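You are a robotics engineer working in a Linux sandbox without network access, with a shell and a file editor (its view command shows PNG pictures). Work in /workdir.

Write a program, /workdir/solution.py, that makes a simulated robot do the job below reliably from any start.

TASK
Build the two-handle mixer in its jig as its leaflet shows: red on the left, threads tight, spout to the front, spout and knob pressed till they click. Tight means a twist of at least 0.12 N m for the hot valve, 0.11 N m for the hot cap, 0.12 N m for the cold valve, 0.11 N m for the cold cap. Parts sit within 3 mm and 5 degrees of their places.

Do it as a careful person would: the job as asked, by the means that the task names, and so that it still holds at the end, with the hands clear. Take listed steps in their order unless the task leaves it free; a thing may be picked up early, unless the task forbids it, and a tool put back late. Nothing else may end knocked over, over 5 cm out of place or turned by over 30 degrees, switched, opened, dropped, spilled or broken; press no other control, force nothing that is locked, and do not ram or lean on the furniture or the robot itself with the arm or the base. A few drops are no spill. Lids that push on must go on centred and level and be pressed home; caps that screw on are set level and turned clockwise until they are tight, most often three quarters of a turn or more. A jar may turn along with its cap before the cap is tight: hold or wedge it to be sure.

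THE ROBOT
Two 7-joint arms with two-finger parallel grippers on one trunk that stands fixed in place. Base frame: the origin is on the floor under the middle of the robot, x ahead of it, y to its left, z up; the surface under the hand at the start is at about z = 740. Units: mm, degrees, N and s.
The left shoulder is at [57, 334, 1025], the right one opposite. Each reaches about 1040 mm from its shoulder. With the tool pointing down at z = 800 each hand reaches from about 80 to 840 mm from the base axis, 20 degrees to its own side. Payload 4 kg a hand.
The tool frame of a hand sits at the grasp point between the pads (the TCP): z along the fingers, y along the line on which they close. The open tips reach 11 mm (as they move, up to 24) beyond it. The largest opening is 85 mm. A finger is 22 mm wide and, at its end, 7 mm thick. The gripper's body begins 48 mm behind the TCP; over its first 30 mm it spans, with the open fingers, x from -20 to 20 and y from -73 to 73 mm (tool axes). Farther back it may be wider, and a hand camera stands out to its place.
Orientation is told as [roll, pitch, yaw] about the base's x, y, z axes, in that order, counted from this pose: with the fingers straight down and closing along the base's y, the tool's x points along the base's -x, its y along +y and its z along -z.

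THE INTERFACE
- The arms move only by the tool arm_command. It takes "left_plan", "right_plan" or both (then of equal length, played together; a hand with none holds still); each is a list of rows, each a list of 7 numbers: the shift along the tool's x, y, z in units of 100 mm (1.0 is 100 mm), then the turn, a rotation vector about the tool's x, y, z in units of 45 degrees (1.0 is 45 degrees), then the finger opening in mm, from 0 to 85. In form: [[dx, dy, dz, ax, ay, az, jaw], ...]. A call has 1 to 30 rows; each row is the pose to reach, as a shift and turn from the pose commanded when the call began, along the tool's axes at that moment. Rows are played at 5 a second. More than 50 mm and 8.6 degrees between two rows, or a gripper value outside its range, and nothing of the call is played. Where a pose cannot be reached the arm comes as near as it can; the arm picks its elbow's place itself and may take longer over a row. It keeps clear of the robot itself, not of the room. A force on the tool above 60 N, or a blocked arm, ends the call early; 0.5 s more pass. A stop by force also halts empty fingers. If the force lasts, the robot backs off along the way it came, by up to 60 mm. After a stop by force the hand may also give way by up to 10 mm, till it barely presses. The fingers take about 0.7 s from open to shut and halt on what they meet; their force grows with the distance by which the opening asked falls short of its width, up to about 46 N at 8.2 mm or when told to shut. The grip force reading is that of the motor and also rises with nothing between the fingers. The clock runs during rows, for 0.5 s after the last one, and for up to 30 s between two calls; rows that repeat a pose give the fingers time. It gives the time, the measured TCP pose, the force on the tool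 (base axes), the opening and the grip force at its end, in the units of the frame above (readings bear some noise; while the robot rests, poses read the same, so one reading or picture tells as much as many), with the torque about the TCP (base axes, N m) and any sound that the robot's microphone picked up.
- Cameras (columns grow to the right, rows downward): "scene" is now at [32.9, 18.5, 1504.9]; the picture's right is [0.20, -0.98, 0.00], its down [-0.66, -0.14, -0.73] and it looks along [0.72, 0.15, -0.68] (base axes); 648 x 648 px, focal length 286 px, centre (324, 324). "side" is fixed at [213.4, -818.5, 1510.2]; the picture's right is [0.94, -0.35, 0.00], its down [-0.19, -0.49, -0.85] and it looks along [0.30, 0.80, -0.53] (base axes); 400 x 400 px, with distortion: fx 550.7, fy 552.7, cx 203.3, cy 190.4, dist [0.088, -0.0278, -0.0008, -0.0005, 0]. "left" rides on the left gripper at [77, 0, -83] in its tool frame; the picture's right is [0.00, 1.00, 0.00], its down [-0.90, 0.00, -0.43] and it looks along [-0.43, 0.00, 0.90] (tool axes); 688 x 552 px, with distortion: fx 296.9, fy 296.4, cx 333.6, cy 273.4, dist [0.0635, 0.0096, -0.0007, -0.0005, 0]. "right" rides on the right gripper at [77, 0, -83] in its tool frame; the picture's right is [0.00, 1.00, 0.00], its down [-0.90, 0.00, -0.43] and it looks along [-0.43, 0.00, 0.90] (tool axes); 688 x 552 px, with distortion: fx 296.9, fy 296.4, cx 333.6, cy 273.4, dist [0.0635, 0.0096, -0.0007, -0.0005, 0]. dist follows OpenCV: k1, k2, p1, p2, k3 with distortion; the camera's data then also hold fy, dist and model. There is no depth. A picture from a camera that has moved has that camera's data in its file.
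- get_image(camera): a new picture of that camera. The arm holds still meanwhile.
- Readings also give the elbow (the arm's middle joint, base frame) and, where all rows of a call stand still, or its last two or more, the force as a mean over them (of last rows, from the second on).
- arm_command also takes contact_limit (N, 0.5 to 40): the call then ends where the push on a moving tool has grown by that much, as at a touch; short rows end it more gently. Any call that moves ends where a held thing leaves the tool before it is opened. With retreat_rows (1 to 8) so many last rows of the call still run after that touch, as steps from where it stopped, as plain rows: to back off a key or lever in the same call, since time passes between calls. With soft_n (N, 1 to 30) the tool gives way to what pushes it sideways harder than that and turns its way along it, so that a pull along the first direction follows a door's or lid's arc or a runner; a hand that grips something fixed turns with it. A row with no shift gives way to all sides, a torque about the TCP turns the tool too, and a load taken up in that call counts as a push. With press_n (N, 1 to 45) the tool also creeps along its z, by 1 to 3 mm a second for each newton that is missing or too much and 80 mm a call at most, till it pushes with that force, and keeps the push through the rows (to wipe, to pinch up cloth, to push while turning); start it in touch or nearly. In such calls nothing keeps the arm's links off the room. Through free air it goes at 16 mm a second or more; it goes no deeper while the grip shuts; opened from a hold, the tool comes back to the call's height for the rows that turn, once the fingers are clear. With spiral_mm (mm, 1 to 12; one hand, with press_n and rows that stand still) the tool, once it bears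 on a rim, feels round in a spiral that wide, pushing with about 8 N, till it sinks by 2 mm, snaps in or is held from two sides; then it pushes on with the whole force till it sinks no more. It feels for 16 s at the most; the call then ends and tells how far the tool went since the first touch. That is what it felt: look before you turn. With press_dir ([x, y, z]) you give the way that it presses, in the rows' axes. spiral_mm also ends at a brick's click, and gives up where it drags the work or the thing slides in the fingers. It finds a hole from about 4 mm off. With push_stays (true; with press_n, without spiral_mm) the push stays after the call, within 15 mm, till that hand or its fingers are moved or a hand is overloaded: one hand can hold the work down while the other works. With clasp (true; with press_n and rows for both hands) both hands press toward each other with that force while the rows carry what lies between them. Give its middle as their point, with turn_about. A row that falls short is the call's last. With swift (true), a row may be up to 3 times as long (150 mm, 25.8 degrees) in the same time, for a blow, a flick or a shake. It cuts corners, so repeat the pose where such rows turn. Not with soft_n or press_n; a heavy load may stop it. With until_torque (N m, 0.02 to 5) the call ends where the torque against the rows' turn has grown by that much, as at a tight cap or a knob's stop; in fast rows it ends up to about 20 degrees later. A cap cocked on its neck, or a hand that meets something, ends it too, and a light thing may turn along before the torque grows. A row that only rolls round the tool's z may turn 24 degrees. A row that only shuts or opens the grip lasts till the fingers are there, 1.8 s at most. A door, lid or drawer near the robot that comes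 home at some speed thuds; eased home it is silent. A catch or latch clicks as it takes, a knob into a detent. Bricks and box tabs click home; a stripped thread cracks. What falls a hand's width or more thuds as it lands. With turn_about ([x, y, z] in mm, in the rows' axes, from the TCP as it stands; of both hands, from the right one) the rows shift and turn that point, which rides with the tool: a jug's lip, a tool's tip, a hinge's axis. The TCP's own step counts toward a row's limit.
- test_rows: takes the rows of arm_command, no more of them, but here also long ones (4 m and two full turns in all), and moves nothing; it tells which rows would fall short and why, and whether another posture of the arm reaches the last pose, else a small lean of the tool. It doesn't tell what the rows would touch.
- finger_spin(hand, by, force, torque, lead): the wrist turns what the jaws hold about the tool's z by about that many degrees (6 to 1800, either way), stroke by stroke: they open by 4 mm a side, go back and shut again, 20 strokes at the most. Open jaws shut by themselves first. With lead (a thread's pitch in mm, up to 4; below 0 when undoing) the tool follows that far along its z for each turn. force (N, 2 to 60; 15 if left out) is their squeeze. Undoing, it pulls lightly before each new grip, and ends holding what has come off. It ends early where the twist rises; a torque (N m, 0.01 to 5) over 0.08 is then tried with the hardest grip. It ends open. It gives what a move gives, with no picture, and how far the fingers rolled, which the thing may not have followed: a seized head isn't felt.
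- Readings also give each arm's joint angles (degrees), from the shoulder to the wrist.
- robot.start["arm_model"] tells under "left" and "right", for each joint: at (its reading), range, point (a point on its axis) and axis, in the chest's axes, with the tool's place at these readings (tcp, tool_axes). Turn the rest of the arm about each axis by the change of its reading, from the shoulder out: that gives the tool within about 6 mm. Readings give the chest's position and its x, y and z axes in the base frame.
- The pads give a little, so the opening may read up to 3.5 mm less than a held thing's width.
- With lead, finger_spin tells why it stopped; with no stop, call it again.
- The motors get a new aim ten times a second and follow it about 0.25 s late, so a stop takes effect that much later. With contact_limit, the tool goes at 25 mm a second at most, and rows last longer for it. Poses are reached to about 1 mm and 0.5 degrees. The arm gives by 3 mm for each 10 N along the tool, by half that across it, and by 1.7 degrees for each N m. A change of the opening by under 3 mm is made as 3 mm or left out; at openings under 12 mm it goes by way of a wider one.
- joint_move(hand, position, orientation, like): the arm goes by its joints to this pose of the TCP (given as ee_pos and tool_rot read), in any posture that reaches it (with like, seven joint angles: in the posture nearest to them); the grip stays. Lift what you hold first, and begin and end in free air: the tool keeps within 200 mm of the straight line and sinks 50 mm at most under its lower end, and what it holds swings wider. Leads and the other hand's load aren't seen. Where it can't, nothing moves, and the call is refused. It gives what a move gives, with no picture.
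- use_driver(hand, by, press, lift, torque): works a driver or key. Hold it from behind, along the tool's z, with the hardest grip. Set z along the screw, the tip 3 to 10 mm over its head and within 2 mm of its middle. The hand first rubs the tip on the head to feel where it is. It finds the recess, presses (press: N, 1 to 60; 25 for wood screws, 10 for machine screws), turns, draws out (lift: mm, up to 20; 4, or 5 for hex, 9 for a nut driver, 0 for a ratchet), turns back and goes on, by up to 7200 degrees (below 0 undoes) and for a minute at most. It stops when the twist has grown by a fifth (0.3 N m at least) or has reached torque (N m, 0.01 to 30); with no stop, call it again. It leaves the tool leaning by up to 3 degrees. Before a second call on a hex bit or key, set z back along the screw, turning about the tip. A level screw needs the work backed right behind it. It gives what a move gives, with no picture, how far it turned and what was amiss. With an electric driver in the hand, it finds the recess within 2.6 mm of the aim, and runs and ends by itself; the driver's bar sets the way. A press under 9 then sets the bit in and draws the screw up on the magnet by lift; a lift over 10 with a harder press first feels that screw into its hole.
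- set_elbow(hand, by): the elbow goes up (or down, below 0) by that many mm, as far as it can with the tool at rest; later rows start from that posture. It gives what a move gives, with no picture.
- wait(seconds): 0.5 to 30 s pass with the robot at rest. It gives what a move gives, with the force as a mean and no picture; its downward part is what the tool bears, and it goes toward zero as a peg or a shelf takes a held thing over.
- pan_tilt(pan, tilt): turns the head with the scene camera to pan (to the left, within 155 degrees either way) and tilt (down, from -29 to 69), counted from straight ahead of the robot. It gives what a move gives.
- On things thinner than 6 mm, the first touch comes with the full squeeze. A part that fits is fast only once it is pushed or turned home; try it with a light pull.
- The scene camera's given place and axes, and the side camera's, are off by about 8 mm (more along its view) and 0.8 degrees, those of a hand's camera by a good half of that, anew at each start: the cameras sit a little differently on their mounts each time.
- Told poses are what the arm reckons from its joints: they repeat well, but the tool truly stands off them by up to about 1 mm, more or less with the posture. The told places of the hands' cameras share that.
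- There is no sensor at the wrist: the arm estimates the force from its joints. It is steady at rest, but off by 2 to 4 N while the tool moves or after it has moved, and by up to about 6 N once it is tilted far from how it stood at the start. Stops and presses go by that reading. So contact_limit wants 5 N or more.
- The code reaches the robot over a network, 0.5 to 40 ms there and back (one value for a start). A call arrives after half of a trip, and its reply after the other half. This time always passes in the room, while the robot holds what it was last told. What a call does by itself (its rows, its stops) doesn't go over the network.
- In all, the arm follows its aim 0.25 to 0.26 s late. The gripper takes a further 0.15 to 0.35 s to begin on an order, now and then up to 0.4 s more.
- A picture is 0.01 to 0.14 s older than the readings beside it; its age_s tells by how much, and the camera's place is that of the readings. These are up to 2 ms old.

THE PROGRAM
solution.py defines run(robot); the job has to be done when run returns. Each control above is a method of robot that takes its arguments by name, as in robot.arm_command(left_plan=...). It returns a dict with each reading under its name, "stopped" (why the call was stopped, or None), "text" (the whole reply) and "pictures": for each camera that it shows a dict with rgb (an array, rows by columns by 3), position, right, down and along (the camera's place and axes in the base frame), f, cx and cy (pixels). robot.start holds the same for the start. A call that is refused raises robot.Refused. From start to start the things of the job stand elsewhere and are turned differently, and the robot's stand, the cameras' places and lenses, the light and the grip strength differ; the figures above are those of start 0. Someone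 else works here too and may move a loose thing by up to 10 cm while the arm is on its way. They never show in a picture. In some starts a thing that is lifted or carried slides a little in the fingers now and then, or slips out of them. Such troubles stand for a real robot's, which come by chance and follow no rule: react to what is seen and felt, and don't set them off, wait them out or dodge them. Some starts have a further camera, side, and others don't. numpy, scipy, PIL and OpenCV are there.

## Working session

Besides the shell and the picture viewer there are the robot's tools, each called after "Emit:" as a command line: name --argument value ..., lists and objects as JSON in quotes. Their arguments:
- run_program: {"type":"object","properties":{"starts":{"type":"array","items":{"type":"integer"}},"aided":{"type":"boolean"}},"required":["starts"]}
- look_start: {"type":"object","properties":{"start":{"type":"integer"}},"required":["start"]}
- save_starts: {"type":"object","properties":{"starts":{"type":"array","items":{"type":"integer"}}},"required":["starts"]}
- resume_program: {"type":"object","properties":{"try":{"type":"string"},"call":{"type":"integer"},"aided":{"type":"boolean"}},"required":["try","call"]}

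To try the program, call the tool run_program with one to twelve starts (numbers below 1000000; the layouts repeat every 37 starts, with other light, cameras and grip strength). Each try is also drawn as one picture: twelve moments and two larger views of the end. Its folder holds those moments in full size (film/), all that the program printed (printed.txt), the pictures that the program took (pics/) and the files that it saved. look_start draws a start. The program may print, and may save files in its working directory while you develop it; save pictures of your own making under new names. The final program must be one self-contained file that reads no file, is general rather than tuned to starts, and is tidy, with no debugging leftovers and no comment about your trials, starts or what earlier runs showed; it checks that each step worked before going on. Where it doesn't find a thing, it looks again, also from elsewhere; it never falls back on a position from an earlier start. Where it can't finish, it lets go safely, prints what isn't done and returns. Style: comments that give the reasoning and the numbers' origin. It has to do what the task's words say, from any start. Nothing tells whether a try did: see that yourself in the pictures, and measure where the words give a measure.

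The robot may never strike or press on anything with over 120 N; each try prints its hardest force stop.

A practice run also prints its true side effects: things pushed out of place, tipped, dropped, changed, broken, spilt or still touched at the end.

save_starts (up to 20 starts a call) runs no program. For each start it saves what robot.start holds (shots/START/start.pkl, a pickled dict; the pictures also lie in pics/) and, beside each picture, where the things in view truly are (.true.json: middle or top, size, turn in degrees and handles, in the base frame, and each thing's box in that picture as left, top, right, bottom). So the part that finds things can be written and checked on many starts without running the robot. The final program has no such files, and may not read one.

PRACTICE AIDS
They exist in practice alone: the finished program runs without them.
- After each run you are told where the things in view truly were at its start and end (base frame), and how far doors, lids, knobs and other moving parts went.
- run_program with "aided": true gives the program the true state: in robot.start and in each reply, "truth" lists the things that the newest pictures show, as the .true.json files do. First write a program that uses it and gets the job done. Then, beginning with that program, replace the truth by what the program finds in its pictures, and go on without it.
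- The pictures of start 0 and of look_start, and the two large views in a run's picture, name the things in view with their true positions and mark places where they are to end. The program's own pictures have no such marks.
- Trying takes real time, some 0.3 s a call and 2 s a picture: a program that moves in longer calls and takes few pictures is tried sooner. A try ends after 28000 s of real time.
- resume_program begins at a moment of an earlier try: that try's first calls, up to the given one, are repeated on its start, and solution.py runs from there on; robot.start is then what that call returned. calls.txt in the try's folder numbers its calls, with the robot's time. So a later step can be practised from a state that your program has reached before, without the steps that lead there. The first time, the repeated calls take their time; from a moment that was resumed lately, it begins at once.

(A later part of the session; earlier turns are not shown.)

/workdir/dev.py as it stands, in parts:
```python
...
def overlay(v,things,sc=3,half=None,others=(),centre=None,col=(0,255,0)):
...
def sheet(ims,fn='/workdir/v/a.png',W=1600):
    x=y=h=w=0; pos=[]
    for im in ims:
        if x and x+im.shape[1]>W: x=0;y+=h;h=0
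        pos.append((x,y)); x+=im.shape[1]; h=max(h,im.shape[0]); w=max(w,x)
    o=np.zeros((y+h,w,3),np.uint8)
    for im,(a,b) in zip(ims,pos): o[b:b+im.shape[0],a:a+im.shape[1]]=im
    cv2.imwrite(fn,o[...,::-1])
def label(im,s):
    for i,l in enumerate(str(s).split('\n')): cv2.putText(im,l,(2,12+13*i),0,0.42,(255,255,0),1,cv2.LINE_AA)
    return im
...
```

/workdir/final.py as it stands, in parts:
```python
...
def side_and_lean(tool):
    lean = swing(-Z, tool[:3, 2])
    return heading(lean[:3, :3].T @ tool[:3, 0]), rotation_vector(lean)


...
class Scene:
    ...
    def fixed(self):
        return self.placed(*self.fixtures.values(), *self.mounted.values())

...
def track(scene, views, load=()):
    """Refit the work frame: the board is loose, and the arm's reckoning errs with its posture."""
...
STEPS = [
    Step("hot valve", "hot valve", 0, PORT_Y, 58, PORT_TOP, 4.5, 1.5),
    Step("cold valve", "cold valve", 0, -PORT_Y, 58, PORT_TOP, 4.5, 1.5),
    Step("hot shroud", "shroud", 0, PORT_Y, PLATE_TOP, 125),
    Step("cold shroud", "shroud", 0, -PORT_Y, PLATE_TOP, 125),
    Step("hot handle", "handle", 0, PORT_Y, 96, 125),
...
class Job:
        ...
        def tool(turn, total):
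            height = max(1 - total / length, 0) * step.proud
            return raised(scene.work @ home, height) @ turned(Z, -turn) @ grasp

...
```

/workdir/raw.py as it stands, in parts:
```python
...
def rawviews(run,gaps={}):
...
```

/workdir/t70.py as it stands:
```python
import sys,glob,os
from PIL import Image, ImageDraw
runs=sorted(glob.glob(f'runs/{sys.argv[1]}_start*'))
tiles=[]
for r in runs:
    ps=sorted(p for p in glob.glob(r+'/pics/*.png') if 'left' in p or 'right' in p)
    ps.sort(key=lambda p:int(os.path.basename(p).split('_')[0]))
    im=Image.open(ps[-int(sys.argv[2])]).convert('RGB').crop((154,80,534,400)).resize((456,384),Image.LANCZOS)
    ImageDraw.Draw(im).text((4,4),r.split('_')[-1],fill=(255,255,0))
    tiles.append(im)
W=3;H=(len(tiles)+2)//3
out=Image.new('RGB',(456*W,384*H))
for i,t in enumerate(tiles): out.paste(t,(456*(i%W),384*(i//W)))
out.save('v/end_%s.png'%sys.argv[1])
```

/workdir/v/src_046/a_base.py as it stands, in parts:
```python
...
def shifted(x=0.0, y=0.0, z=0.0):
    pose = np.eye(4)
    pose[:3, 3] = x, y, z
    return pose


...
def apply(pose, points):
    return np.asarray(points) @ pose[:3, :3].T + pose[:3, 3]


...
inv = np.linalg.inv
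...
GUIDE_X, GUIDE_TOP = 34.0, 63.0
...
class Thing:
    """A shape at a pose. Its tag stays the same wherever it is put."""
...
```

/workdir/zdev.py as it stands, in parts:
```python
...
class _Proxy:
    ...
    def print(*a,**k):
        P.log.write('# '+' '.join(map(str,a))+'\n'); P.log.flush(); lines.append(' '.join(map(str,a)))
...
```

Emit:
run_program --starts '[1998,2998,3001,3006,3011,3016,3019,3025,3029]' --aided false

```text
start 1998: the program ran to its end; ended at 2569 s after 760 calls; force stops 0; side effects: none; picture: runs/048_start1998/film.png
truly, at the start (base frame, mm): bell shroud middle [541.0, 354.0, 769.0], turned 29.0 degrees; cross handle middle [662.0, 324.0, 760.0], turned -21.0 degrees; bell shroud middle [585.0, -65.0, 769.0], turned -90.0 degrees; cross handle middle [675.0, -10.0, 760.0], turned -90.0 degrees; spout ring middle [737.0, 458.0, 758.0], turned 95.0 degrees; waste rod middle [780.0, 0.0, 797.0], turned -90.0 degrees; hot valve middle [538.0, 20.0, 761.0], turned -121.0 degrees; hot cap middle [628.0, 449.0, 757.0], turned -171.0 degrees; cold valve middle [585.0, 10.0, 784.0], turned -90.0 degrees; cold cap middle [585.0, -140.0, 757.0], turned -90.0 degrees; swan spout middle [790.0, 336.0, 834.0], turned -180.0 degrees; rod knob middle [680.0, -110.0, 760.0], turned -90.0 degrees; tap body middle [657.0, 150.0, 793.0], turned -90.0 degrees; tap board middle [690.0, 150.0, 763.0], turned -90.0 degrees
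truly, at the end (base frame, mm): bell shroud middle [651.0, 202.0, 825.0], turned -119.0 degrees; cross handle middle [650.0, 202.0, 856.0], turned -180.0 degrees; bell shroud middle [651.0, 100.0, 825.0], turned 114.0 degrees; cross handle middle [650.0, 100.0, 856.0], turned -91.0 degrees; spout ring middle [737.0, 458.0, 758.0], turned 95.0 degrees; waste rod middle [701.0, 135.0, 786.0], turned -143.0 degrees; hot valve middle [651.0, 202.0, 842.0], turned 110.0 degrees; hot cap middle [651.0, 202.0, 874.0], turned 58.0 degrees; cold valve middle [651.0, 100.0, 842.0], turned 40.0 degrees; cold cap middle [651.0, 100.0, 874.0], turned -127.0 degrees; swan spout middle [790.0, 337.0, 834.0], turned -179.0 degrees; rod knob middle [687.0, -123.0, 757.0], turned -158.0 degrees
cold valve: the part slipped out of the fingers
hot cap: the part slipped out of the fingers
hot cap: the hot cap isn't where it was
rod: the rod won't go in
rod: the rod isn't on its seat
rod: the hands can't get at the rod
rod: the rod isn't where it was
rod: the hands can't get at the rod
rod: the rod isn't where it was
rod: the hands can't get at the rod
rod: the rod has been moved
rod: the rod wasn't found
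rod: the rod isn't where it was
rod: the rod isn't between the fingers
Stopped: gave up on the rod.
Not done: rod, knob, ring, spout.

start 2998: the program ran to its end; ended at 1182 s after 520 calls; force stops 0; side effects: none; picture: runs/048_start2998/film.png
truly, at the start (base frame, mm): bell shroud middle [554.0, 229.0, 769.0], turned 16.0 degrees; cross handle middle [675.0, 160.0, 760.0], turned -90.0 degrees; bell shroud middle [585.0, -215.0, 769.0], turned -90.0 degrees; cross handle middle [675.0, -160.0, 760.0], turned -90.0 degrees; spout ring middle [714.0, 344.0, 757.0], turned 137.0 degrees; waste rod middle [780.0, -150.0, 797.0], turned -90.0 degrees; hot valve middle [539.0, -130.0, 761.0], turned -122.0 degrees; hot cap middle [611.0, 386.0, 747.0], turned -16.0 degrees; cold valve middle [585.0, -140.0, 784.0], turned -90.0 degrees; cold cap middle [585.0, -290.0, 757.0], turned -90.0 degrees; swan spout middle [790.0, 187.0, 834.0], turned -179.0 degrees; rod knob middle [680.0, -260.0, 760.0], turned -90.0 degrees; tap body middle [657.0, 0.0, 793.0], turned -90.0 degrees; tap board middle [690.0, 0.0, 763.0], turned -90.0 degrees
truly, at the end (base frame, mm): bell shroud middle [650.0, 52.0, 825.0], turned -117.0 degrees; cross handle middle [650.0, 52.0, 856.0], turned 180.0 degrees; bell shroud middle [650.0, -51.0, 825.0], turned -121.0 degrees; cross handle middle [650.0, -51.0, 856.0], turned 180.0 degrees; spout ring middle [650.0, 0.0, 814.0], turned -8.0 degrees; waste rod middle [684.0, 0.0, 836.0], turned -11.0 degrees; hot valve middle [650.0, 51.0, 842.0], turned 100.0 degrees; hot cap middle [650.0, 51.0, 874.0], turned 157.0 degrees; cold valve middle [650.0, -51.0, 842.0], turned -150.0 degrees; cold cap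 middle [650.0, -51.0, 874.0], turned -167.0 degrees; swan spout middle [608.0, 0.0, 893.0], turned -90.0 degrees; rod knob middle [684.0, 0.0, 886.0], turned -116.0 degrees
knob: the knob isn't where it was
The mixer is built.

start 3001: the program ran to its end; ended at 1193 s after 544 calls; force stops 0; side effects: none; picture: runs/048_start3001/film.png
truly, at the start (base frame, mm): bell shroud middle [506.0, 235.0, 764.0], turned -155.0 degrees; cross handle middle [708.0, 156.0, 760.0], turned -11.0 degrees; bell shroud middle [585.0, -215.0, 769.0], turned -90.0 degrees; cross handle middle [695.0, -151.0, 760.0], turned 70.0 degrees; spout ring middle [667.0, 308.0, 758.0], turned -128.0 degrees; waste rod middle [780.0, -150.0, 797.0], turned -90.0 degrees; hot valve middle [592.0, 94.0, 761.0], turned 3.0 degrees; hot cap middle [629.0, 235.0, 757.0], turned -117.0 degrees; cold valve middle [585.0, -140.0, 784.0], turned -90.0 degrees; cold cap middle [585.0, -290.0, 757.0], turned -90.0 degrees; swan spout middle [790.0, 187.0, 834.0], turned -179.0 degrees; rod knob middle [686.0, -244.0, 757.0], turned 10.0 degrees; tap body middle [657.0, 0.0, 793.0], turned -90.0 degrees; tap board middle [690.0, 0.0, 763.0], turned -90.0 degrees
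truly, at the end (base frame, mm): bell shroud middle [651.0, 51.0, 825.0], turned -156.0 degrees; cross handle middle [650.0, 52.0, 856.0], turned 88.0 degrees; bell shroud middle [650.0, -51.0, 825.0], turned -99.0 degrees; cross handle middle [650.0, -50.0, 856.0], turned -2.0 degrees; spout ring middle [651.0, 0.0, 814.0], turned 100.0 degrees; waste rod middle [684.0, 0.0, 836.0], turned -35.0 degrees; hot valve middle [651.0, 51.0, 842.0], turned 129.0 degrees; hot cap middle [651.0, 51.0, 874.0], turned 25.0 degrees; cold valve middle [650.0, -51.0, 842.0], turned 90.0 degrees; cold cap middle [650.0, -51.0, 874.0], turned -93.0 degrees; swan spout middle [608.0, 0.0, 893.0], turned -90.0 degrees; rod knob middle [684.0, 0.0, 886.0], turned -142.0 degrees
hot handle: the hot handle is askew
The mixer is built.

start 3006: the program ran to its end; ended at 1283 s after 576 calls; force stops 0; side effects: none; picture: runs/048_start3006/film.png
truly, at the start (base frame, mm): bell shroud middle [591.0, 264.0, 769.0], turned 47.0 degrees; cross handle middle [675.0, 160.0, 760.0], turned -90.0 degrees; bell shroud middle [585.0, -215.0, 769.0], turned -90.0 degrees; cross handle middle [675.0, -160.0, 760.0], turned -90.0 degrees; spout ring middle [699.0, 335.0, 758.0], turned -25.0 degrees; waste rod middle [780.0, -150.0, 797.0], turned -90.0 degrees; hot valve middle [588.0, 2.0, 761.0], turned 95.0 degrees; hot cap middle [520.0, 334.0, 752.0], turned 90.0 degrees; cold valve middle [585.0, -140.0, 784.0], turned -90.0 degrees; cold cap middle [585.0, -290.0, 757.0], turned -90.0 degrees; swan spout middle [790.0, 187.0, 834.0], turned -179.0 degrees; rod knob middle [672.0, -253.0, 757.0], turned -87.0 degrees; tap body middle [657.0, 0.0, 793.0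], turned -90.0 degrees; tap board middle [690.0, 0.0, 763.0], turned -90.0 degrees
truly, at the end (base frame, mm): bell shroud middle [646.0, 53.0, 825.0], turned -152.0 degrees; cross handle middle [646.0, 53.0, 856.0], turned -180.0 degrees; bell shroud middle [647.0, -49.0, 825.0], turned -75.0 degrees; cross handle middle [646.0, -49.0, 856.0], turned -176.0 degrees; spout ring middle [646.0, 2.0, 814.0], turned -72.0 degrees; waste rod middle [680.0, 2.0, 836.0], turned -15.0 degrees; hot valve middle [646.0, 53.0, 842.0], turned -168.0 degrees; hot cap middle [646.0, 53.0, 874.0], turned 128.0 degrees; cold valve middle [646.0, -49.0, 842.0], turned 90.0 degrees; cold cap middle [646.0, -49.0, 874.0], turned 119.0 degrees; swan spout middle [604.0, 3.0, 893.0], turned -91.0 degrees; rod knob middle [680.0, 2.0, 886.0], turned -89.0 degrees
cold handle: the cold handle is askew
spout: the left arm stopped: stopped in row 3 (left hand): the arm was blocked; the commanded pose is now the measured one
The mixer is built.

start 3011: the program ran to its end; ended at 1329 s after 595 calls; force stops 0; side effects: none; picture: runs/048_start3011/film.png
truly, at the start (base frame, mm): bell shroud middle [597.0, 233.0, 769.0], turned -48.0 degrees; cross handle middle [709.0, 175.0, 760.0], turned -172.0 degrees; bell shroud middle [635.0, -215.0, 769.0], turned -90.0 degrees; cross handle middle [725.0, -160.0, 760.0], turned -90.0 degrees; spout ring middle [755.0, 326.0, 758.0], turned 56.0 degrees; waste rod middle [830.0, -150.0, 797.0], turned -90.0 degrees; hot valve middle [595.0, -1.0, 761.0], turned -117.0 degrees; hot cap middle [558.0, 293.0, 747.0], turned 130.0 degrees; cold valve middle [635.0, -140.0, 784.0], turned -90.0 degrees; cold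 cap middle [635.0, -290.0, 757.0], turned -90.0 degrees; swan spout middle [840.0, 187.0, 834.0], turned -179.0 degrees; rod knob middle [720.0, -273.0, 757.0], turned -88.0 degrees; tap body middle [707.0, 0.0, 793.0], turned -90.0 degrees
truly, at the end (base frame, mm): bell shroud middle [700.0, 51.0, 825.0], turned -170.0 degrees; cross handle middle [700.0, 51.0, 856.0], turned 180.0 degrees; bell shroud middle [699.0, -50.0, 825.0], turned -136.0 degrees; cross handle middle [699.0, -51.0, 856.0], turned -90.0 degrees; spout ring middle [700.0, 1.0, 814.0], turned 1.0 degrees; waste rod middle [734.0, 0.0, 836.0], turned -54.0 degrees; hot valve middle [700.0, 51.0, 842.0], turned 131.0 degrees; hot cap middle [700.0, 51.0, 874.0], turned 85.0 degrees; cold valve middle [700.0, -51.0, 842.0], turned 10.0 degrees; cold cap middle [700.0, -51.0, 874.0], turned -165.0 degrees; swan spout middle [657.0, 1.0, 893.0], turned -90.0 degrees; rod knob middle [734.0, 0.0, 886.0], turned -101.0 degrees
cold valve: the part slipped out of the fingers
ring: the part slipped out of the fingers
The mixer is built.

start 3016: the program ran to its end; ended at 1266 s after 560 calls; force stops 0; side effects: none; picture: runs/048_start3016/film.png
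truly, at the start (base frame, mm): bell shroud middle [513.0, 255.0, 769.0], turned -91.0 degrees; cross handle middle [625.0, 210.0, 760.0], turned -90.0 degrees; bell shroud middle [535.0, -165.0, 769.0], turned -90.0 degrees; cross handle middle [625.0, -110.0, 760.0], turned -90.0 degrees; spout ring middle [677.0, 304.0, 758.0], turned 4.0 degrees; waste rod middle [730.0, -100.0, 797.0], turned -90.0 degrees; hot valve middle [454.0, -71.0, 751.0], turned -165.0 degrees; hot cap middle [487.0, 307.0, 757.0], turned -12.0 degrees; cold valve middle [535.0, -90.0, 784.0], turned -90.0 degrees; cold cap middle [535.0, -240.0, 757.0], turned -90.0 degrees; swan spout middle [740.0, 237.0, 834.0], turned -179.0 degrees; rod knob middle [611.0, -182.0, 757.0], turned 32.0 degrees; tap body middle [607.0, 50.0, 793.0], turned -90.0 degrees; microfibre cloth middle [709.0, -432.0, 760.0], its own corners [[682.0, -333.0, 743.0], [689.0, -472.0, 742.0], [677.0, -526.0, 767.0], [800.0, -321.0, 742.0]], 31% lying open; tap board middle [640.0, 50.0, 763.0], turned -90.0 degrees
truly, at the end (base frame, mm): bell shroud middle [600.0, 102.0, 825.0], turned -114.0 degrees; cross handle middle [600.0, 102.0, 856.0], turned -90.0 degrees; bell shroud middle [600.0, 0.0, 825.0], turned -159.0 degrees; cross handle middle [599.0, -1.0, 856.0], turned 91.0 degrees; spout ring middle [600.0, 51.0, 814.0], turned 134.0 degrees; waste rod middle [634.0, 51.0, 836.0], turned -9.0 degrees; hot valve middle [600.0, 102.0, 842.0], turned -15.0 degrees; hot cap middle [600.0, 102.0, 874.0], turned 170.0 degrees; cold valve middle [600.0, 0.0, 842.0], turned 90.0 degrees; cold cap middle [600.0, 0.0, 874.0], turned 115.0 degrees; swan spout middle [558.0, 51.0, 893.0], turned -90.0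 degrees; rod knob middle [634.0, 51.0, 886.0], turned -88.0 degrees; microfibre cloth middle [709.0, -432.0, 760.0], its own corners [[682.0, -333.0, 743.0], [689.0, -472.0, 742.0], [677.0, -526.0, 767.0], [800.0, -321.0, 742.0]], 31% lying open
hot shroud: the part slipped out of the fingers
The mixer is built.

start 3019: the program ran to its end; ended at 1126 s after 514 calls; force stops 0; side effects: none; picture: runs/048_start3019/film.png
truly, at the start (base frame, mm): bell shroud middle [491.0, 274.0, 759.0], turned 81.0 degrees; cross handle middle [703.0, 255.0, 760.0], turned 100.0 degrees; bell shroud middle [585.0, -165.0, 769.0], turned -90.0 degrees; cross handle middle [676.0, -94.0, 760.0], turned -130.0 degrees; spout ring middle [694.0, 412.0, 748.0], turned -111.0 degrees; waste rod middle [780.0, -100.0, 797.0], turned -90.0 degrees; hot valve middle [640.0, 227.0, 761.0], turned 51.0 degrees; hot cap middle [563.0, 274.0, 757.0], turned 15.0 degrees; cold valve middle [585.0, -90.0, 784.0], turned -90.0 degrees; cold cap middle [585.0, -240.0, 757.0], turned -90.0 degrees; swan spout middle [790.0, 237.0, 834.0], turned -179.0 degrees; rod knob middle [680.0, -210.0, 760.0], turned -90.0 degrees; tap body middle [657.0, 50.0, 793.0], turned -90.0 degrees; tap board middle [690.0, 50.0, 763.0], turned -90.0 degrees
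truly, at the end (base frame, mm): bell shroud middle [651.0, 101.0, 825.0], turned -55.0 degrees; cross handle middle [651.0, 101.0, 856.0], turned 0.0 degrees; bell shroud middle [650.0, -1.0, 825.0], turned -162.0 degrees; cross handle middle [650.0, 0.0, 856.0], turned -178.0 degrees; spout ring middle [650.0, 50.0, 814.0], turned -164.0 degrees; waste rod middle [684.0, 50.0, 836.0], turned -67.0 degrees; hot valve middle [650.0, 102.0, 842.0], turned 139.0 degrees; hot cap middle [650.0, 102.0, 874.0], turned -49.0 degrees; cold valve middle [650.0, 0.0, 842.0], turned -140.0 degrees; cold cap middle [650.0, 0.0, 874.0], turned -179.0 degrees; swan spout middle [608.0, 50.0, 893.0], turned -90.0 degrees; rod knob middle [684.0, 50.0, 886.0], turned -173.0 degrees
The mixer is built.

start 3025: the program ran to its end; ended at 1230 s after 536 calls; force stops 0; side effects: none; picture: runs/048_start3025/film.png
truly, at the start (base frame, mm): bell shroud middle [611.0, 356.0, 769.0], turned -81.0 degrees; cross handle middle [675.0, 260.0, 760.0], turned -90.0 degrees; bell shroud middle [585.0, -115.0, 769.0], turned -90.0 degrees; cross handle middle [705.0, -69.0, 760.0], turned 89.0 degrees; spout ring middle [695.0, 447.0, 756.0], turned -89.0 degrees; waste rod middle [780.0, -50.0, 797.0], turned -90.0 degrees; hot valve middle [570.0, 163.0, 761.0], turned 9.0 degrees; hot cap middle [606.0, 477.0, 747.0], turned 108.0 degrees; cold valve middle [585.0, -40.0, 784.0], turned -90.0 degrees; cold cap middle [585.0, -190.0, 757.0], turned -90.0 degrees; swan spout middle [790.0, 287.0, 834.0], turned -179.0 degrees; rod knob middle [696.0, -127.0, 757.0], turned -64.0 degrees; tap body middle [657.0, 100.0, 793.0], turned -90.0 degrees; tap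 board middle [690.0, 100.0, 763.0], turned -90.0 degrees
truly, at the end (base frame, mm): bell shroud middle [651.0, 151.0, 825.0], turned -121.0 degrees; cross handle middle [650.0, 151.0, 856.0], turned 178.0 degrees; bell shroud middle [650.0, 49.0, 825.0], turned -113.0 degrees; cross handle middle [650.0, 49.0, 856.0], turned 179.0 degrees; spout ring middle [650.0, 100.0, 814.0], turned 136.0 degrees; waste rod middle [684.0, 100.0, 836.0], turned -78.0 degrees; hot valve middle [650.0, 151.0, 842.0], turned 141.0 degrees; hot cap middle [650.0, 151.0, 874.0], turned -83.0 degrees; cold valve middle [650.0, 49.0, 842.0], turned 90.0 degrees; cold cap middle [650.0, 49.0, 874.0], turned -171.0 degrees; swan spout middle [608.0, 101.0, 893.0], turned -91.0 degrees; rod knob middle [684.0, 100.0, 886.0], turned -117.0 degrees
cold shroud: the shroud has been moved
The mixer is built.

start 3029: the program ran to its end; ended at 1251 s after 604 calls; force stops 0; side effects: none; picture: runs/048_start3029/film.png
truly, at the start (base frame, mm): bell shroud middle [626.0, 258.0, 769.0], turned -11.0 degrees; cross handle middle [725.0, 160.0, 760.0], turned -90.0 degrees; bell shroud middle [635.0, -215.0, 769.0], turned -90.0 degrees; cross handle middle [734.0, -196.0, 760.0], turned 73.0 degrees; spout ring middle [714.0, 365.0, 748.0], turned 164.0 degrees; waste rod middle [830.0, -150.0, 797.0], turned -90.0 degrees; hot valve middle [573.0, 166.0, 753.0], turned -165.0 degrees; hot cap middle [558.0, 246.0, 747.0], turned -119.0 degrees; cold valve middle [635.0, -140.0, 784.0], turned -90.0 degrees; cold cap middle [635.0, -290.0, 757.0], turned -90.0 degrees; swan spout middle [840.0, 187.0, 834.0], turned -179.0 degrees; rod knob middle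 [743.0, -278.0, 757.0], turned -61.0 degrees; tap body middle [707.0, 0.0, 793.0], turned -90.0 degrees
truly, at the end (base frame, mm): bell shroud middle [701.0, 51.0, 825.0], turned -124.0 degrees; cross handle middle [700.0, 51.0, 856.0], turned 179.0 degrees; bell shroud middle [700.0, -50.0, 825.0], turned -148.0 degrees; cross handle middle [700.0, -51.0, 856.0], turned 179.0 degrees; spout ring middle [701.0, 0.0, 814.0], turned 22.0 degrees; waste rod middle [734.0, 0.0, 836.0], turned -58.0 degrees; hot valve middle [701.0, 51.0, 842.0], turned 142.0 degrees; hot cap middle [701.0, 51.0, 874.0], turned 168.0 degrees; cold valve middle [700.0, -51.0, 842.0], turned -111.0 degrees; cold cap middle [700.0, -51.0, 874.0], turned 179.0 degrees; swan spout middle [658.0, 0.0, 893.0], turned -91.0 degrees; rod knob middle [734.0, 0.0, 886.0], turned 178.0 degrees
The mixer is built.
```

```bash
cd /workdir; python t70.py 048 2; cat t71.py t74.py; cat runs/048_start1998/printed.txt; sed -n '395,470p' runs/048_start1998/calls.txt | cut -c1-200
```

```text
import sys,glob,os
from PIL import Image, ImageDraw
r='runs/'+sys.argv[1]
tiles=[]
for n in sys.argv[2:]:
    p=glob.glob(f'{r}/pics/{int(n):03d}_*.png')[0]
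    im=Image.open(p).convert('RGB').resize((516,414),Image.LANCZOS)
    ImageDraw.Draw(im).text((4,4),n,fill=(255,255,0)); tiles.append(im)
W=3;H=(len(tiles)+2)//3
out=Image.new('RGB',(516*W,414*H))
for i,t in enumerate(tiles): out.paste(t,(516*(i%W),414*(i//W)))
out.save('v/a.png')
from raw import *
run=sys.argv[1]
V,scene=rawviews(run)
print(scene.work[:3,3],heading(scene.work[:3,0]))
ns=sorted(V)
for k,n in enumerate(ns):
    if n<240: continue
    v=V[n]; out=[]
    s=Scene(scene.work); s.keep_out=[]
    if np.linalg.norm(v.camera[:3,3]-apply(s.work,100*Z))>330 or not v.shows(apply(s.work,np.array([[0,0,100.]]))).all(): continue
    try: track(s,[v])
    except Trouble: pass
    for y in (51,-51):
        ps=[s.work@shifted(0,y,96)@turned(Z,a) for a in (-8,-4,0,4,8)]
        cap=Thing('hot cap',s.work@shifted(0,y,116))
        f=best_fit(Thing('handle',None),ps,[v],[],spread=(1,1,1,.2,.2,5))
        out.append(f"{wrap(heading(f.pose[:3,0]),90):5.1f} ({agreement(f,[v]):.2f})")
    print(n,v.arm.name,out,s.work[:2,3],round(heading(s.work[:3,0]),2))
cold valve: the part slipped out of the fingers
hot cap: the part slipped out of the fingers
hot cap: the hot cap isn't where it was
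rod: the rod won't go in
rod: the rod isn't on its seat
rod: the hands can't get at the rod
rod: the rod isn't where it was
rod: the hands can't get at the rod
rod: the rod isn't where it was
rod: the hands can't get at the rod
rod: the rod has been moved
rod: the rod wasn't found
rod: the rod isn't where it was
rod: the rod isn't between the fingers
Stopped: gave up on the rod.
Not done: rod, knob, ring, spout.
395 893.5 s arm_command
396 894.5 s arm_command
397 895.6 s arm_command
398 902.2 s arm_command
399 903.3 s arm_command
400 904.6 s arm_command
401 905.9 s arm_command
402 907.1 s arm_command
403 908.2 s arm_command
404 914.9 s arm_command
405 914.9 s get_image
406 918.7 s arm_command
407 918.7 s get_image
408 925.2 s arm_command
409 925.2 s get_image
410 926.2 s arm_command
411 927.6 s arm_command
412 928.7 s arm_command
413 929.8 s arm_command
414 931.8 s arm_command
415 936.3 s arm_command
416 936.3 s get_image
417 937.2 s arm_command
418 938.5 s arm_command
419 939.6 s arm_command
420 940.5 s arm_command
421 941.6 s arm_command
422 946.0 s arm_command
423 948.1 s arm_command
424 949.2 s arm_command
425 950.3 s arm_command
426 954.0 s arm_command
427 958.4 s arm_command
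428 958.4 s get_image
429 961.2 s arm_command
430 961.2 s get_image
431 967.0 s arm_command
432 967.0 s get_image
433 991.5 s arm_command
434 991.5 s get_image
435 996.9 s arm_command
436 996.9 s get_image
437 1003.2 s arm_command
438 1003.3 s get_image
439 1004.2 s arm_command
440 1005.6 s arm_command
441 1006.9 s arm_command
442 1008.1 s arm_command
443 1011.5 s arm_command
444 1013.5 s arm_command
445 1014.6 s arm_command
446 1015.8 s arm_command
447 1018.9 s arm_command
448 1018.9 s get_image
449 1021.6 s arm_command
450 1021.6 s get_image
451 1027.4 s arm_command
452 1027.4 s get_image
453 1052.4 s arm_command
454 1052.4 s get_image
455 1057.6 s arm_command
456 1057.6 s get_image
457 1067.8 s arm_command
458 1067.8 s get_image
459 1068.6 s arm_command
460 1070.0 s arm_command
461 1071.1 s arm_command
462 1072.3 s arm_command
463 1079.0 s arm_command
464 1079.0 s get_image
465 1079.9 s arm_command
466 1081.4 s arm_command
467 1082.7 s arm_command
468 1083.9 s arm_command
469 1088.2 s arm_command
470 1091.7 s arm_command
```

View /workdir/runs/048_start1998/film.png

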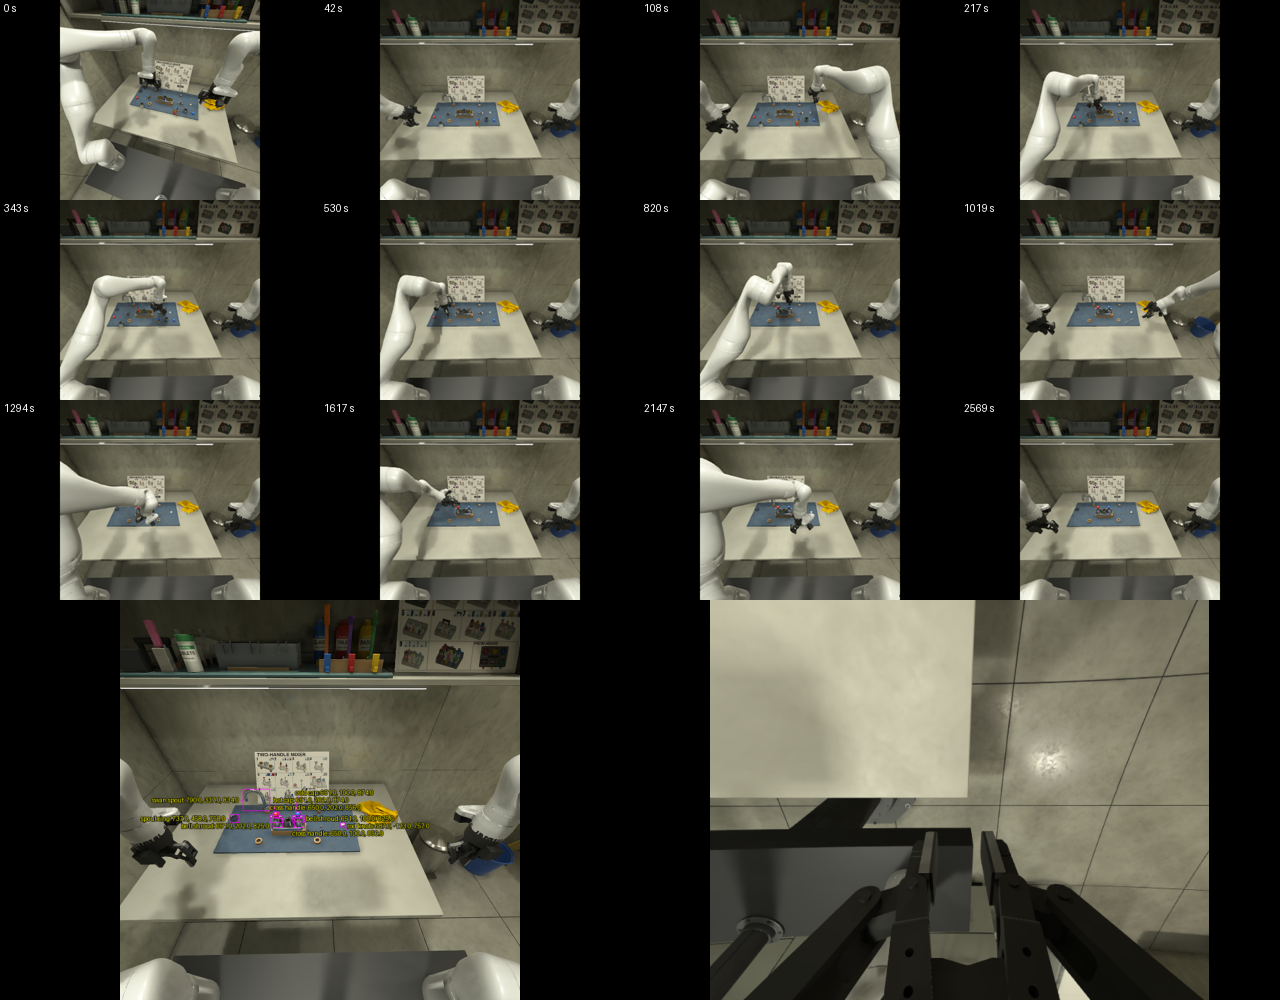

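```bash
cd /workdir && ls runs/048_start1998/pics | awk -F_ '$1>400{printf "%s ",$0}' | sed 's/.json//g;s/.png//g' | tr ' ' '\n' | uniq | tr '\n' ' '; python t71.py 048_start1998 409 416 428 438 448 458 464 $(ls runs/048_start1998/pics | grep png | awk -F_ '$1>470{print $1}' | head -5)
```

```text
402_left 408_left 417_left 420_left 456_left 458_left 460_left 467_left 479_right 481_right 484_right 486_right 488_right 490_right 501_right 503_right 505_right 507_right 509_right 511_right 518_right 525_left 527_left 529_left 531_left 535_left 537_left 539_left 542_left 544_left 548_left 550_left 552_left 554_left 557_left 559_left 561_left 563_left 565_left 569_left 572_left 574_left 576_left 581_right 583_right 585_right 589_left 591_left 593_left 595_left 597_left 599_left 602_left 604_left 607_left 610_left 615_left 617_left 619_left 622_right 624_right 629_left 631_left 633_left 636_left 638_left 640_left 642_left 645_left 647_left 649_left 653_left 656_right 658_right 660_right 662_right 667_right 669_right 671_right 674_left 676_left 678_left 682_left 684_left 686_left 688_left 690_left 694_right 696_right 699_left 701_left 703_left 705_left 707_left 709_left 713_right 715_right 719_left 722_left 725_right 727_right 730_left 732_left 735_left 737_left 739_left 741_left 744_right 746_right 749_left 751_left 754_right 756_right 762_right 764_right 766_right 769_left 771_left 773_left 775_left 779_left 781_left 783_left 785_left 787_left 791_right 793_right 796_left 798_left 800_left 802_left 804_left 806_left 809_right 811_right 814_right 816_right 819_right Traceback (most recent call last):
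  File "/workdir/t71.py", line 6, in <module>
    p=glob.glob(f'{r}/pics/{int(n):03d}_*.png')[0]
      ~~~~~~~~~~~~~~~~~~~~~~~~~~~~~~~~~~~~~~~~~^^^
IndexError: list index out of range
```

View /workdir/v/a.png

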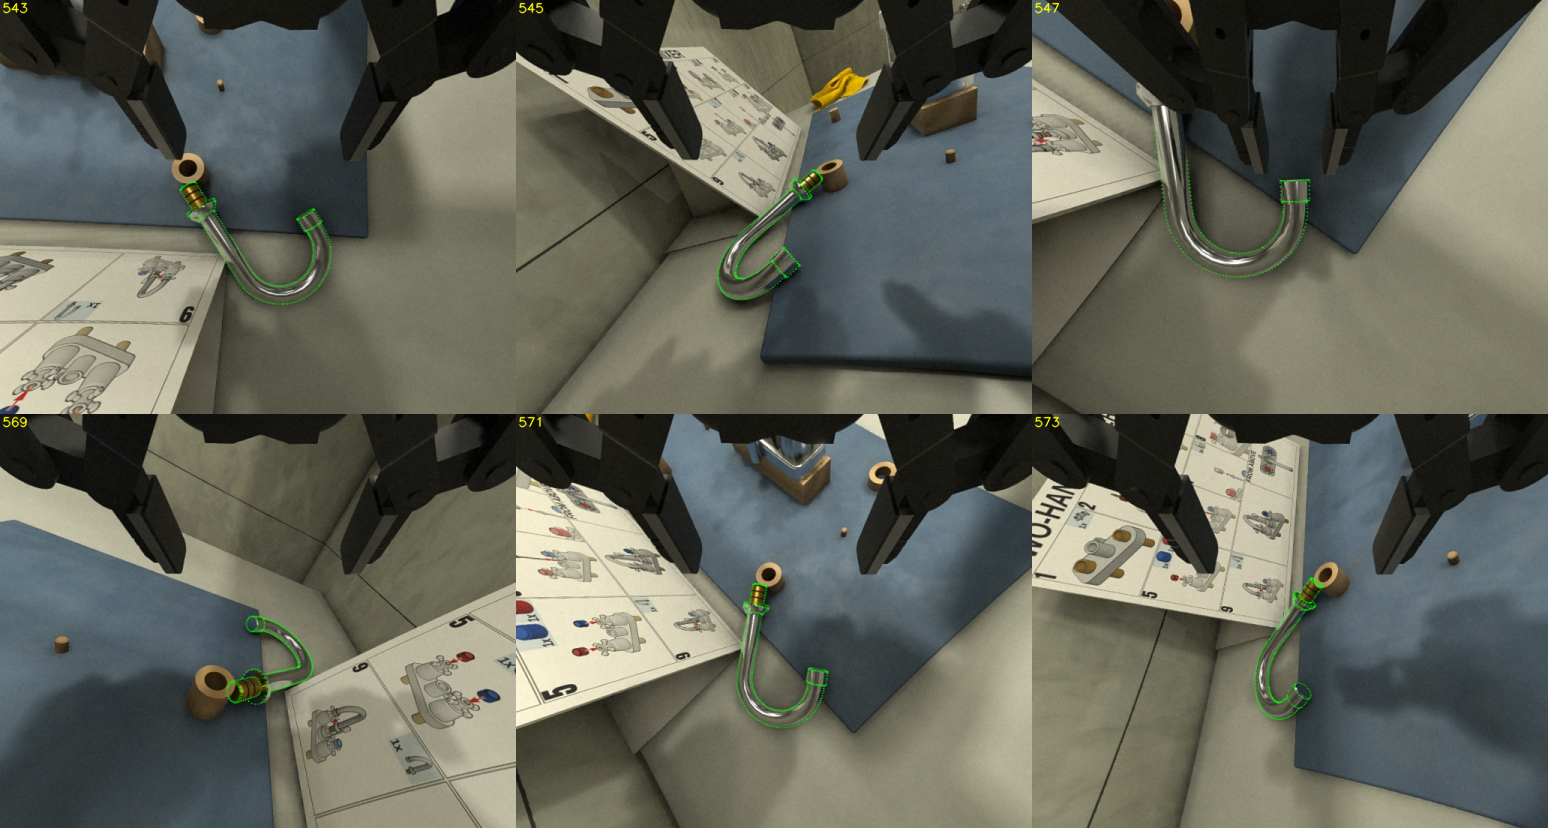

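```bash
cd /workdir && python t71.py 048_start1998 460 467 479 490 501 511 518 525 527; sed -n '470,500p' runs/048_start1998/calls.txt | tr '\n' ';'
```

```text
470 1091.7 s arm_command;471 1091.7 s get_image;472 1096.3 s arm_command;473 1096.3 s get_image;474 1101.0 s arm_command;475 1101.0 s get_image;476 1104.8 s arm_command;477 1104.8 s get_image;478 1106.2 s arm_command;479 1107.7 s arm_command;480 1112.2 s arm_command;481 1112.2 s get_image;482 1115.0 s arm_command;483 1115.0 s get_image;484 1117.0 s arm_command;485 1117.0 s get_image;486 1150.7 s arm_command;487 1150.7 s get_image;488 1153.3 s arm_command;489 1153.3 s get_image;490 1184.0 s arm_command;491 1185.6 s arm_command;492 1187.5 s arm_command;493 1187.6 s get_image;494 1192.5 s arm_command;495 1192.5 s get_image;496 1195.0 s arm_command;497 1195.0 s get_image;498 1211.2 s arm_command;499 1211.2 s get_image;500 1215.2 s arm_command;
```

View /workdir/v/a.png

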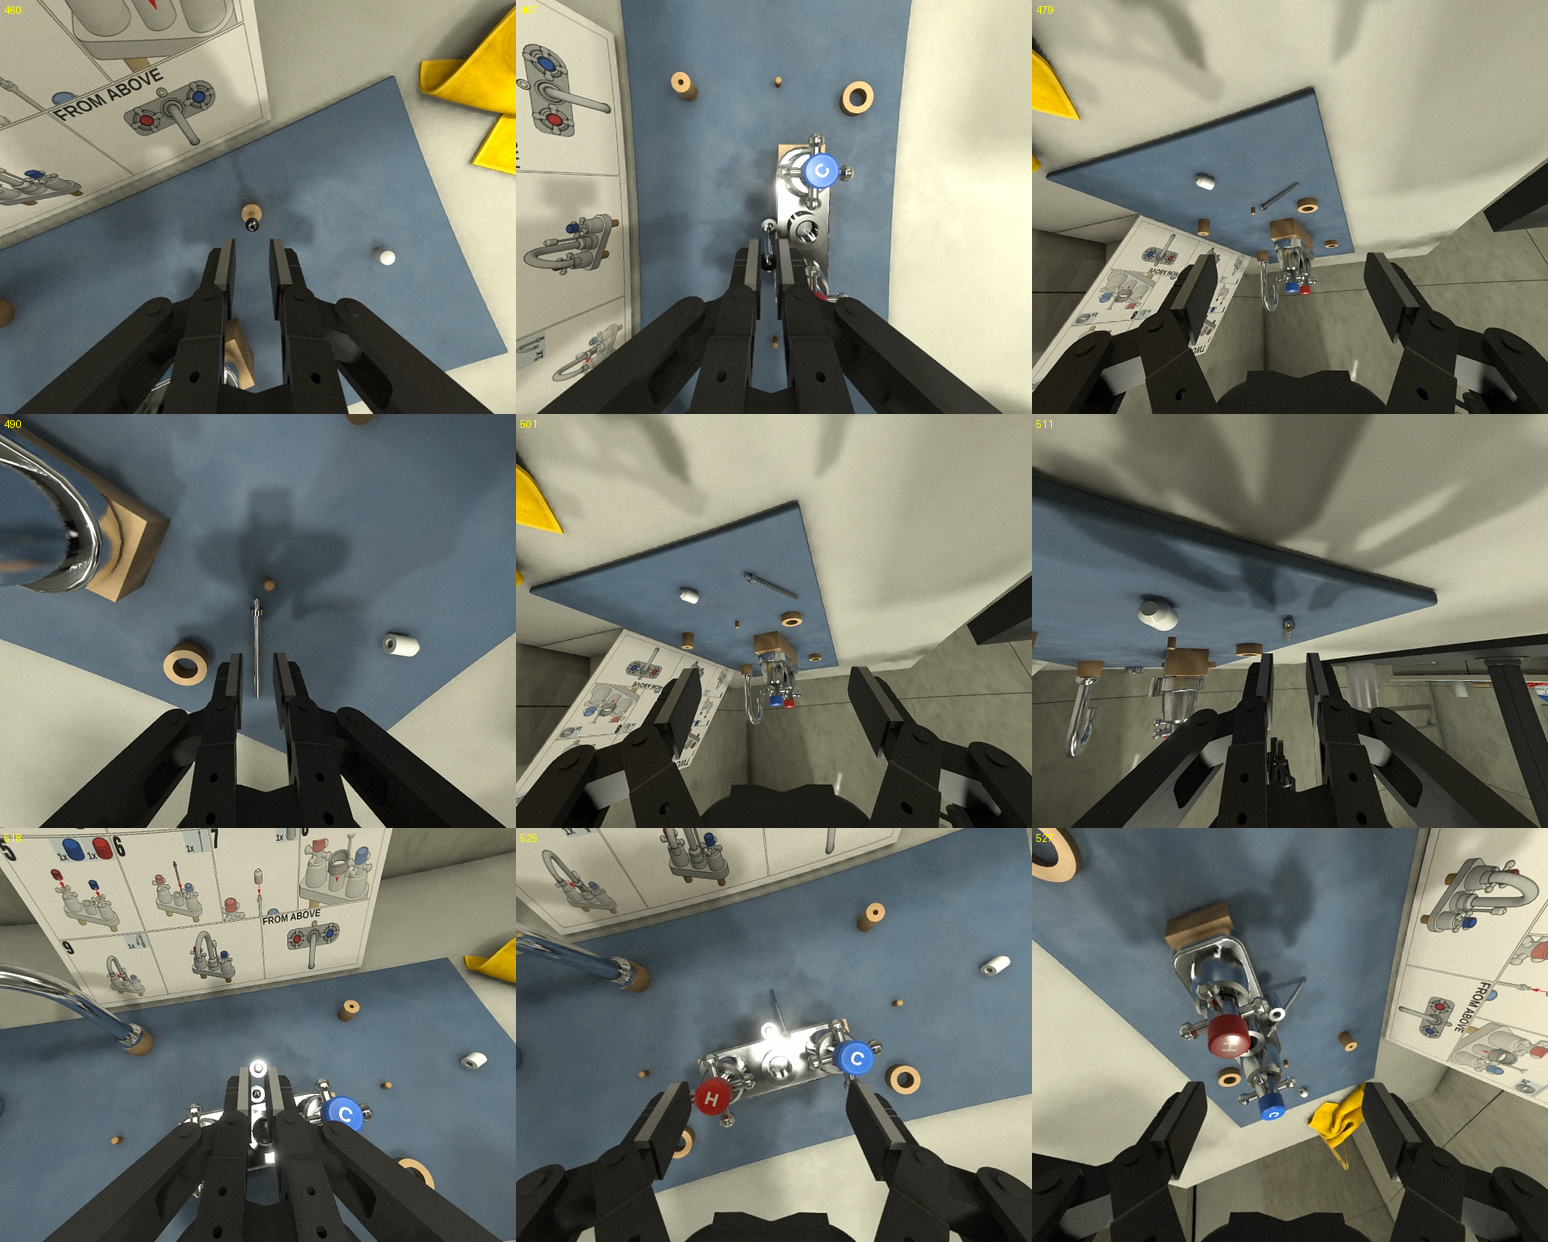

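```bash
cd /workdir && cat > t85.py <<'EOF'
from raw import *
V,scene=rawviews('048_start1998',{467:8,518:8,460:20})
for s in STEPS[:8]: scene.mounted[s.name]=Thing(s.kind,shifted(s.x,s.y,s.home))
ims=[]
for n in (460,467,511,518):
    v=V[n]
    if n in (467,518): track(scene,[v])
    print(n,apply(inv(scene.work),v.tool[:3,3]),side_and_lean(v.tool))
    rod=Thing('rod',scene.work@shifted(GUIDE_X,0,GUIDE_TOP+10))
    c=apply(v.tool,(0,0,40))
    ims.append(label(overlay(v,[],sc=500,half=70,centre=c),n))
    if n in (467,518): ims.append(label(overlay(v,[rod]+scene.fixed[6:],sc=500,half=70,centre=c),n))
sheet(ims,W=1500)
EOF
python t85.py; grep -n '"rod"' -A4 src/a_base.py | head -30; grep -n "GUIDE" src/a_base.py
```

```text
0.6616252871355893
0.6843978364384294
460 [ 112.59 -142.42  137.8 ] (-24.40166710107739, array([ -8.25, -18.28,  -0.  ]))
467 [ 35.05   5.99 172.78] (-90.25886931684526, array([-20.08,  -0.31,   0.  ]))
511 [ -29.48 -307.06   51.15] (-61.80592887190594, array([43.21, 23.45,  0.  ]))
518 [ 11.06   4.57 163.7 ] (-10.275651169111473, array([ -8.78, -49.4 ,   0.  ]))
284:    "rod": Shape(lathe(ROD_PROFILE, CHROME, facets=20)),
285-    # Lying, the rod's flanks mirror the board, and all that shows is a bright streak.
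286-    "lying rod": Shape(lathe(ROD_PROFILE, VAGUE, facets=20),
287-                       lathe([(0, 0.5), (1.6, 0.5), (1.6, 82), (2.8, 82), (2.8, 86.5), (1.6, 86.5),
288-                              (1.6, 93), (0, 93)], CHROME, facets=20), opaque=False),
244:GUIDE_X, GUIDE_TOP = 34.0, 63.0
264:        "guide": socket(GUIDE_X, 0, 8, 4, 3.3, GUIDE_TOP, CHROME, VAGUE),
```

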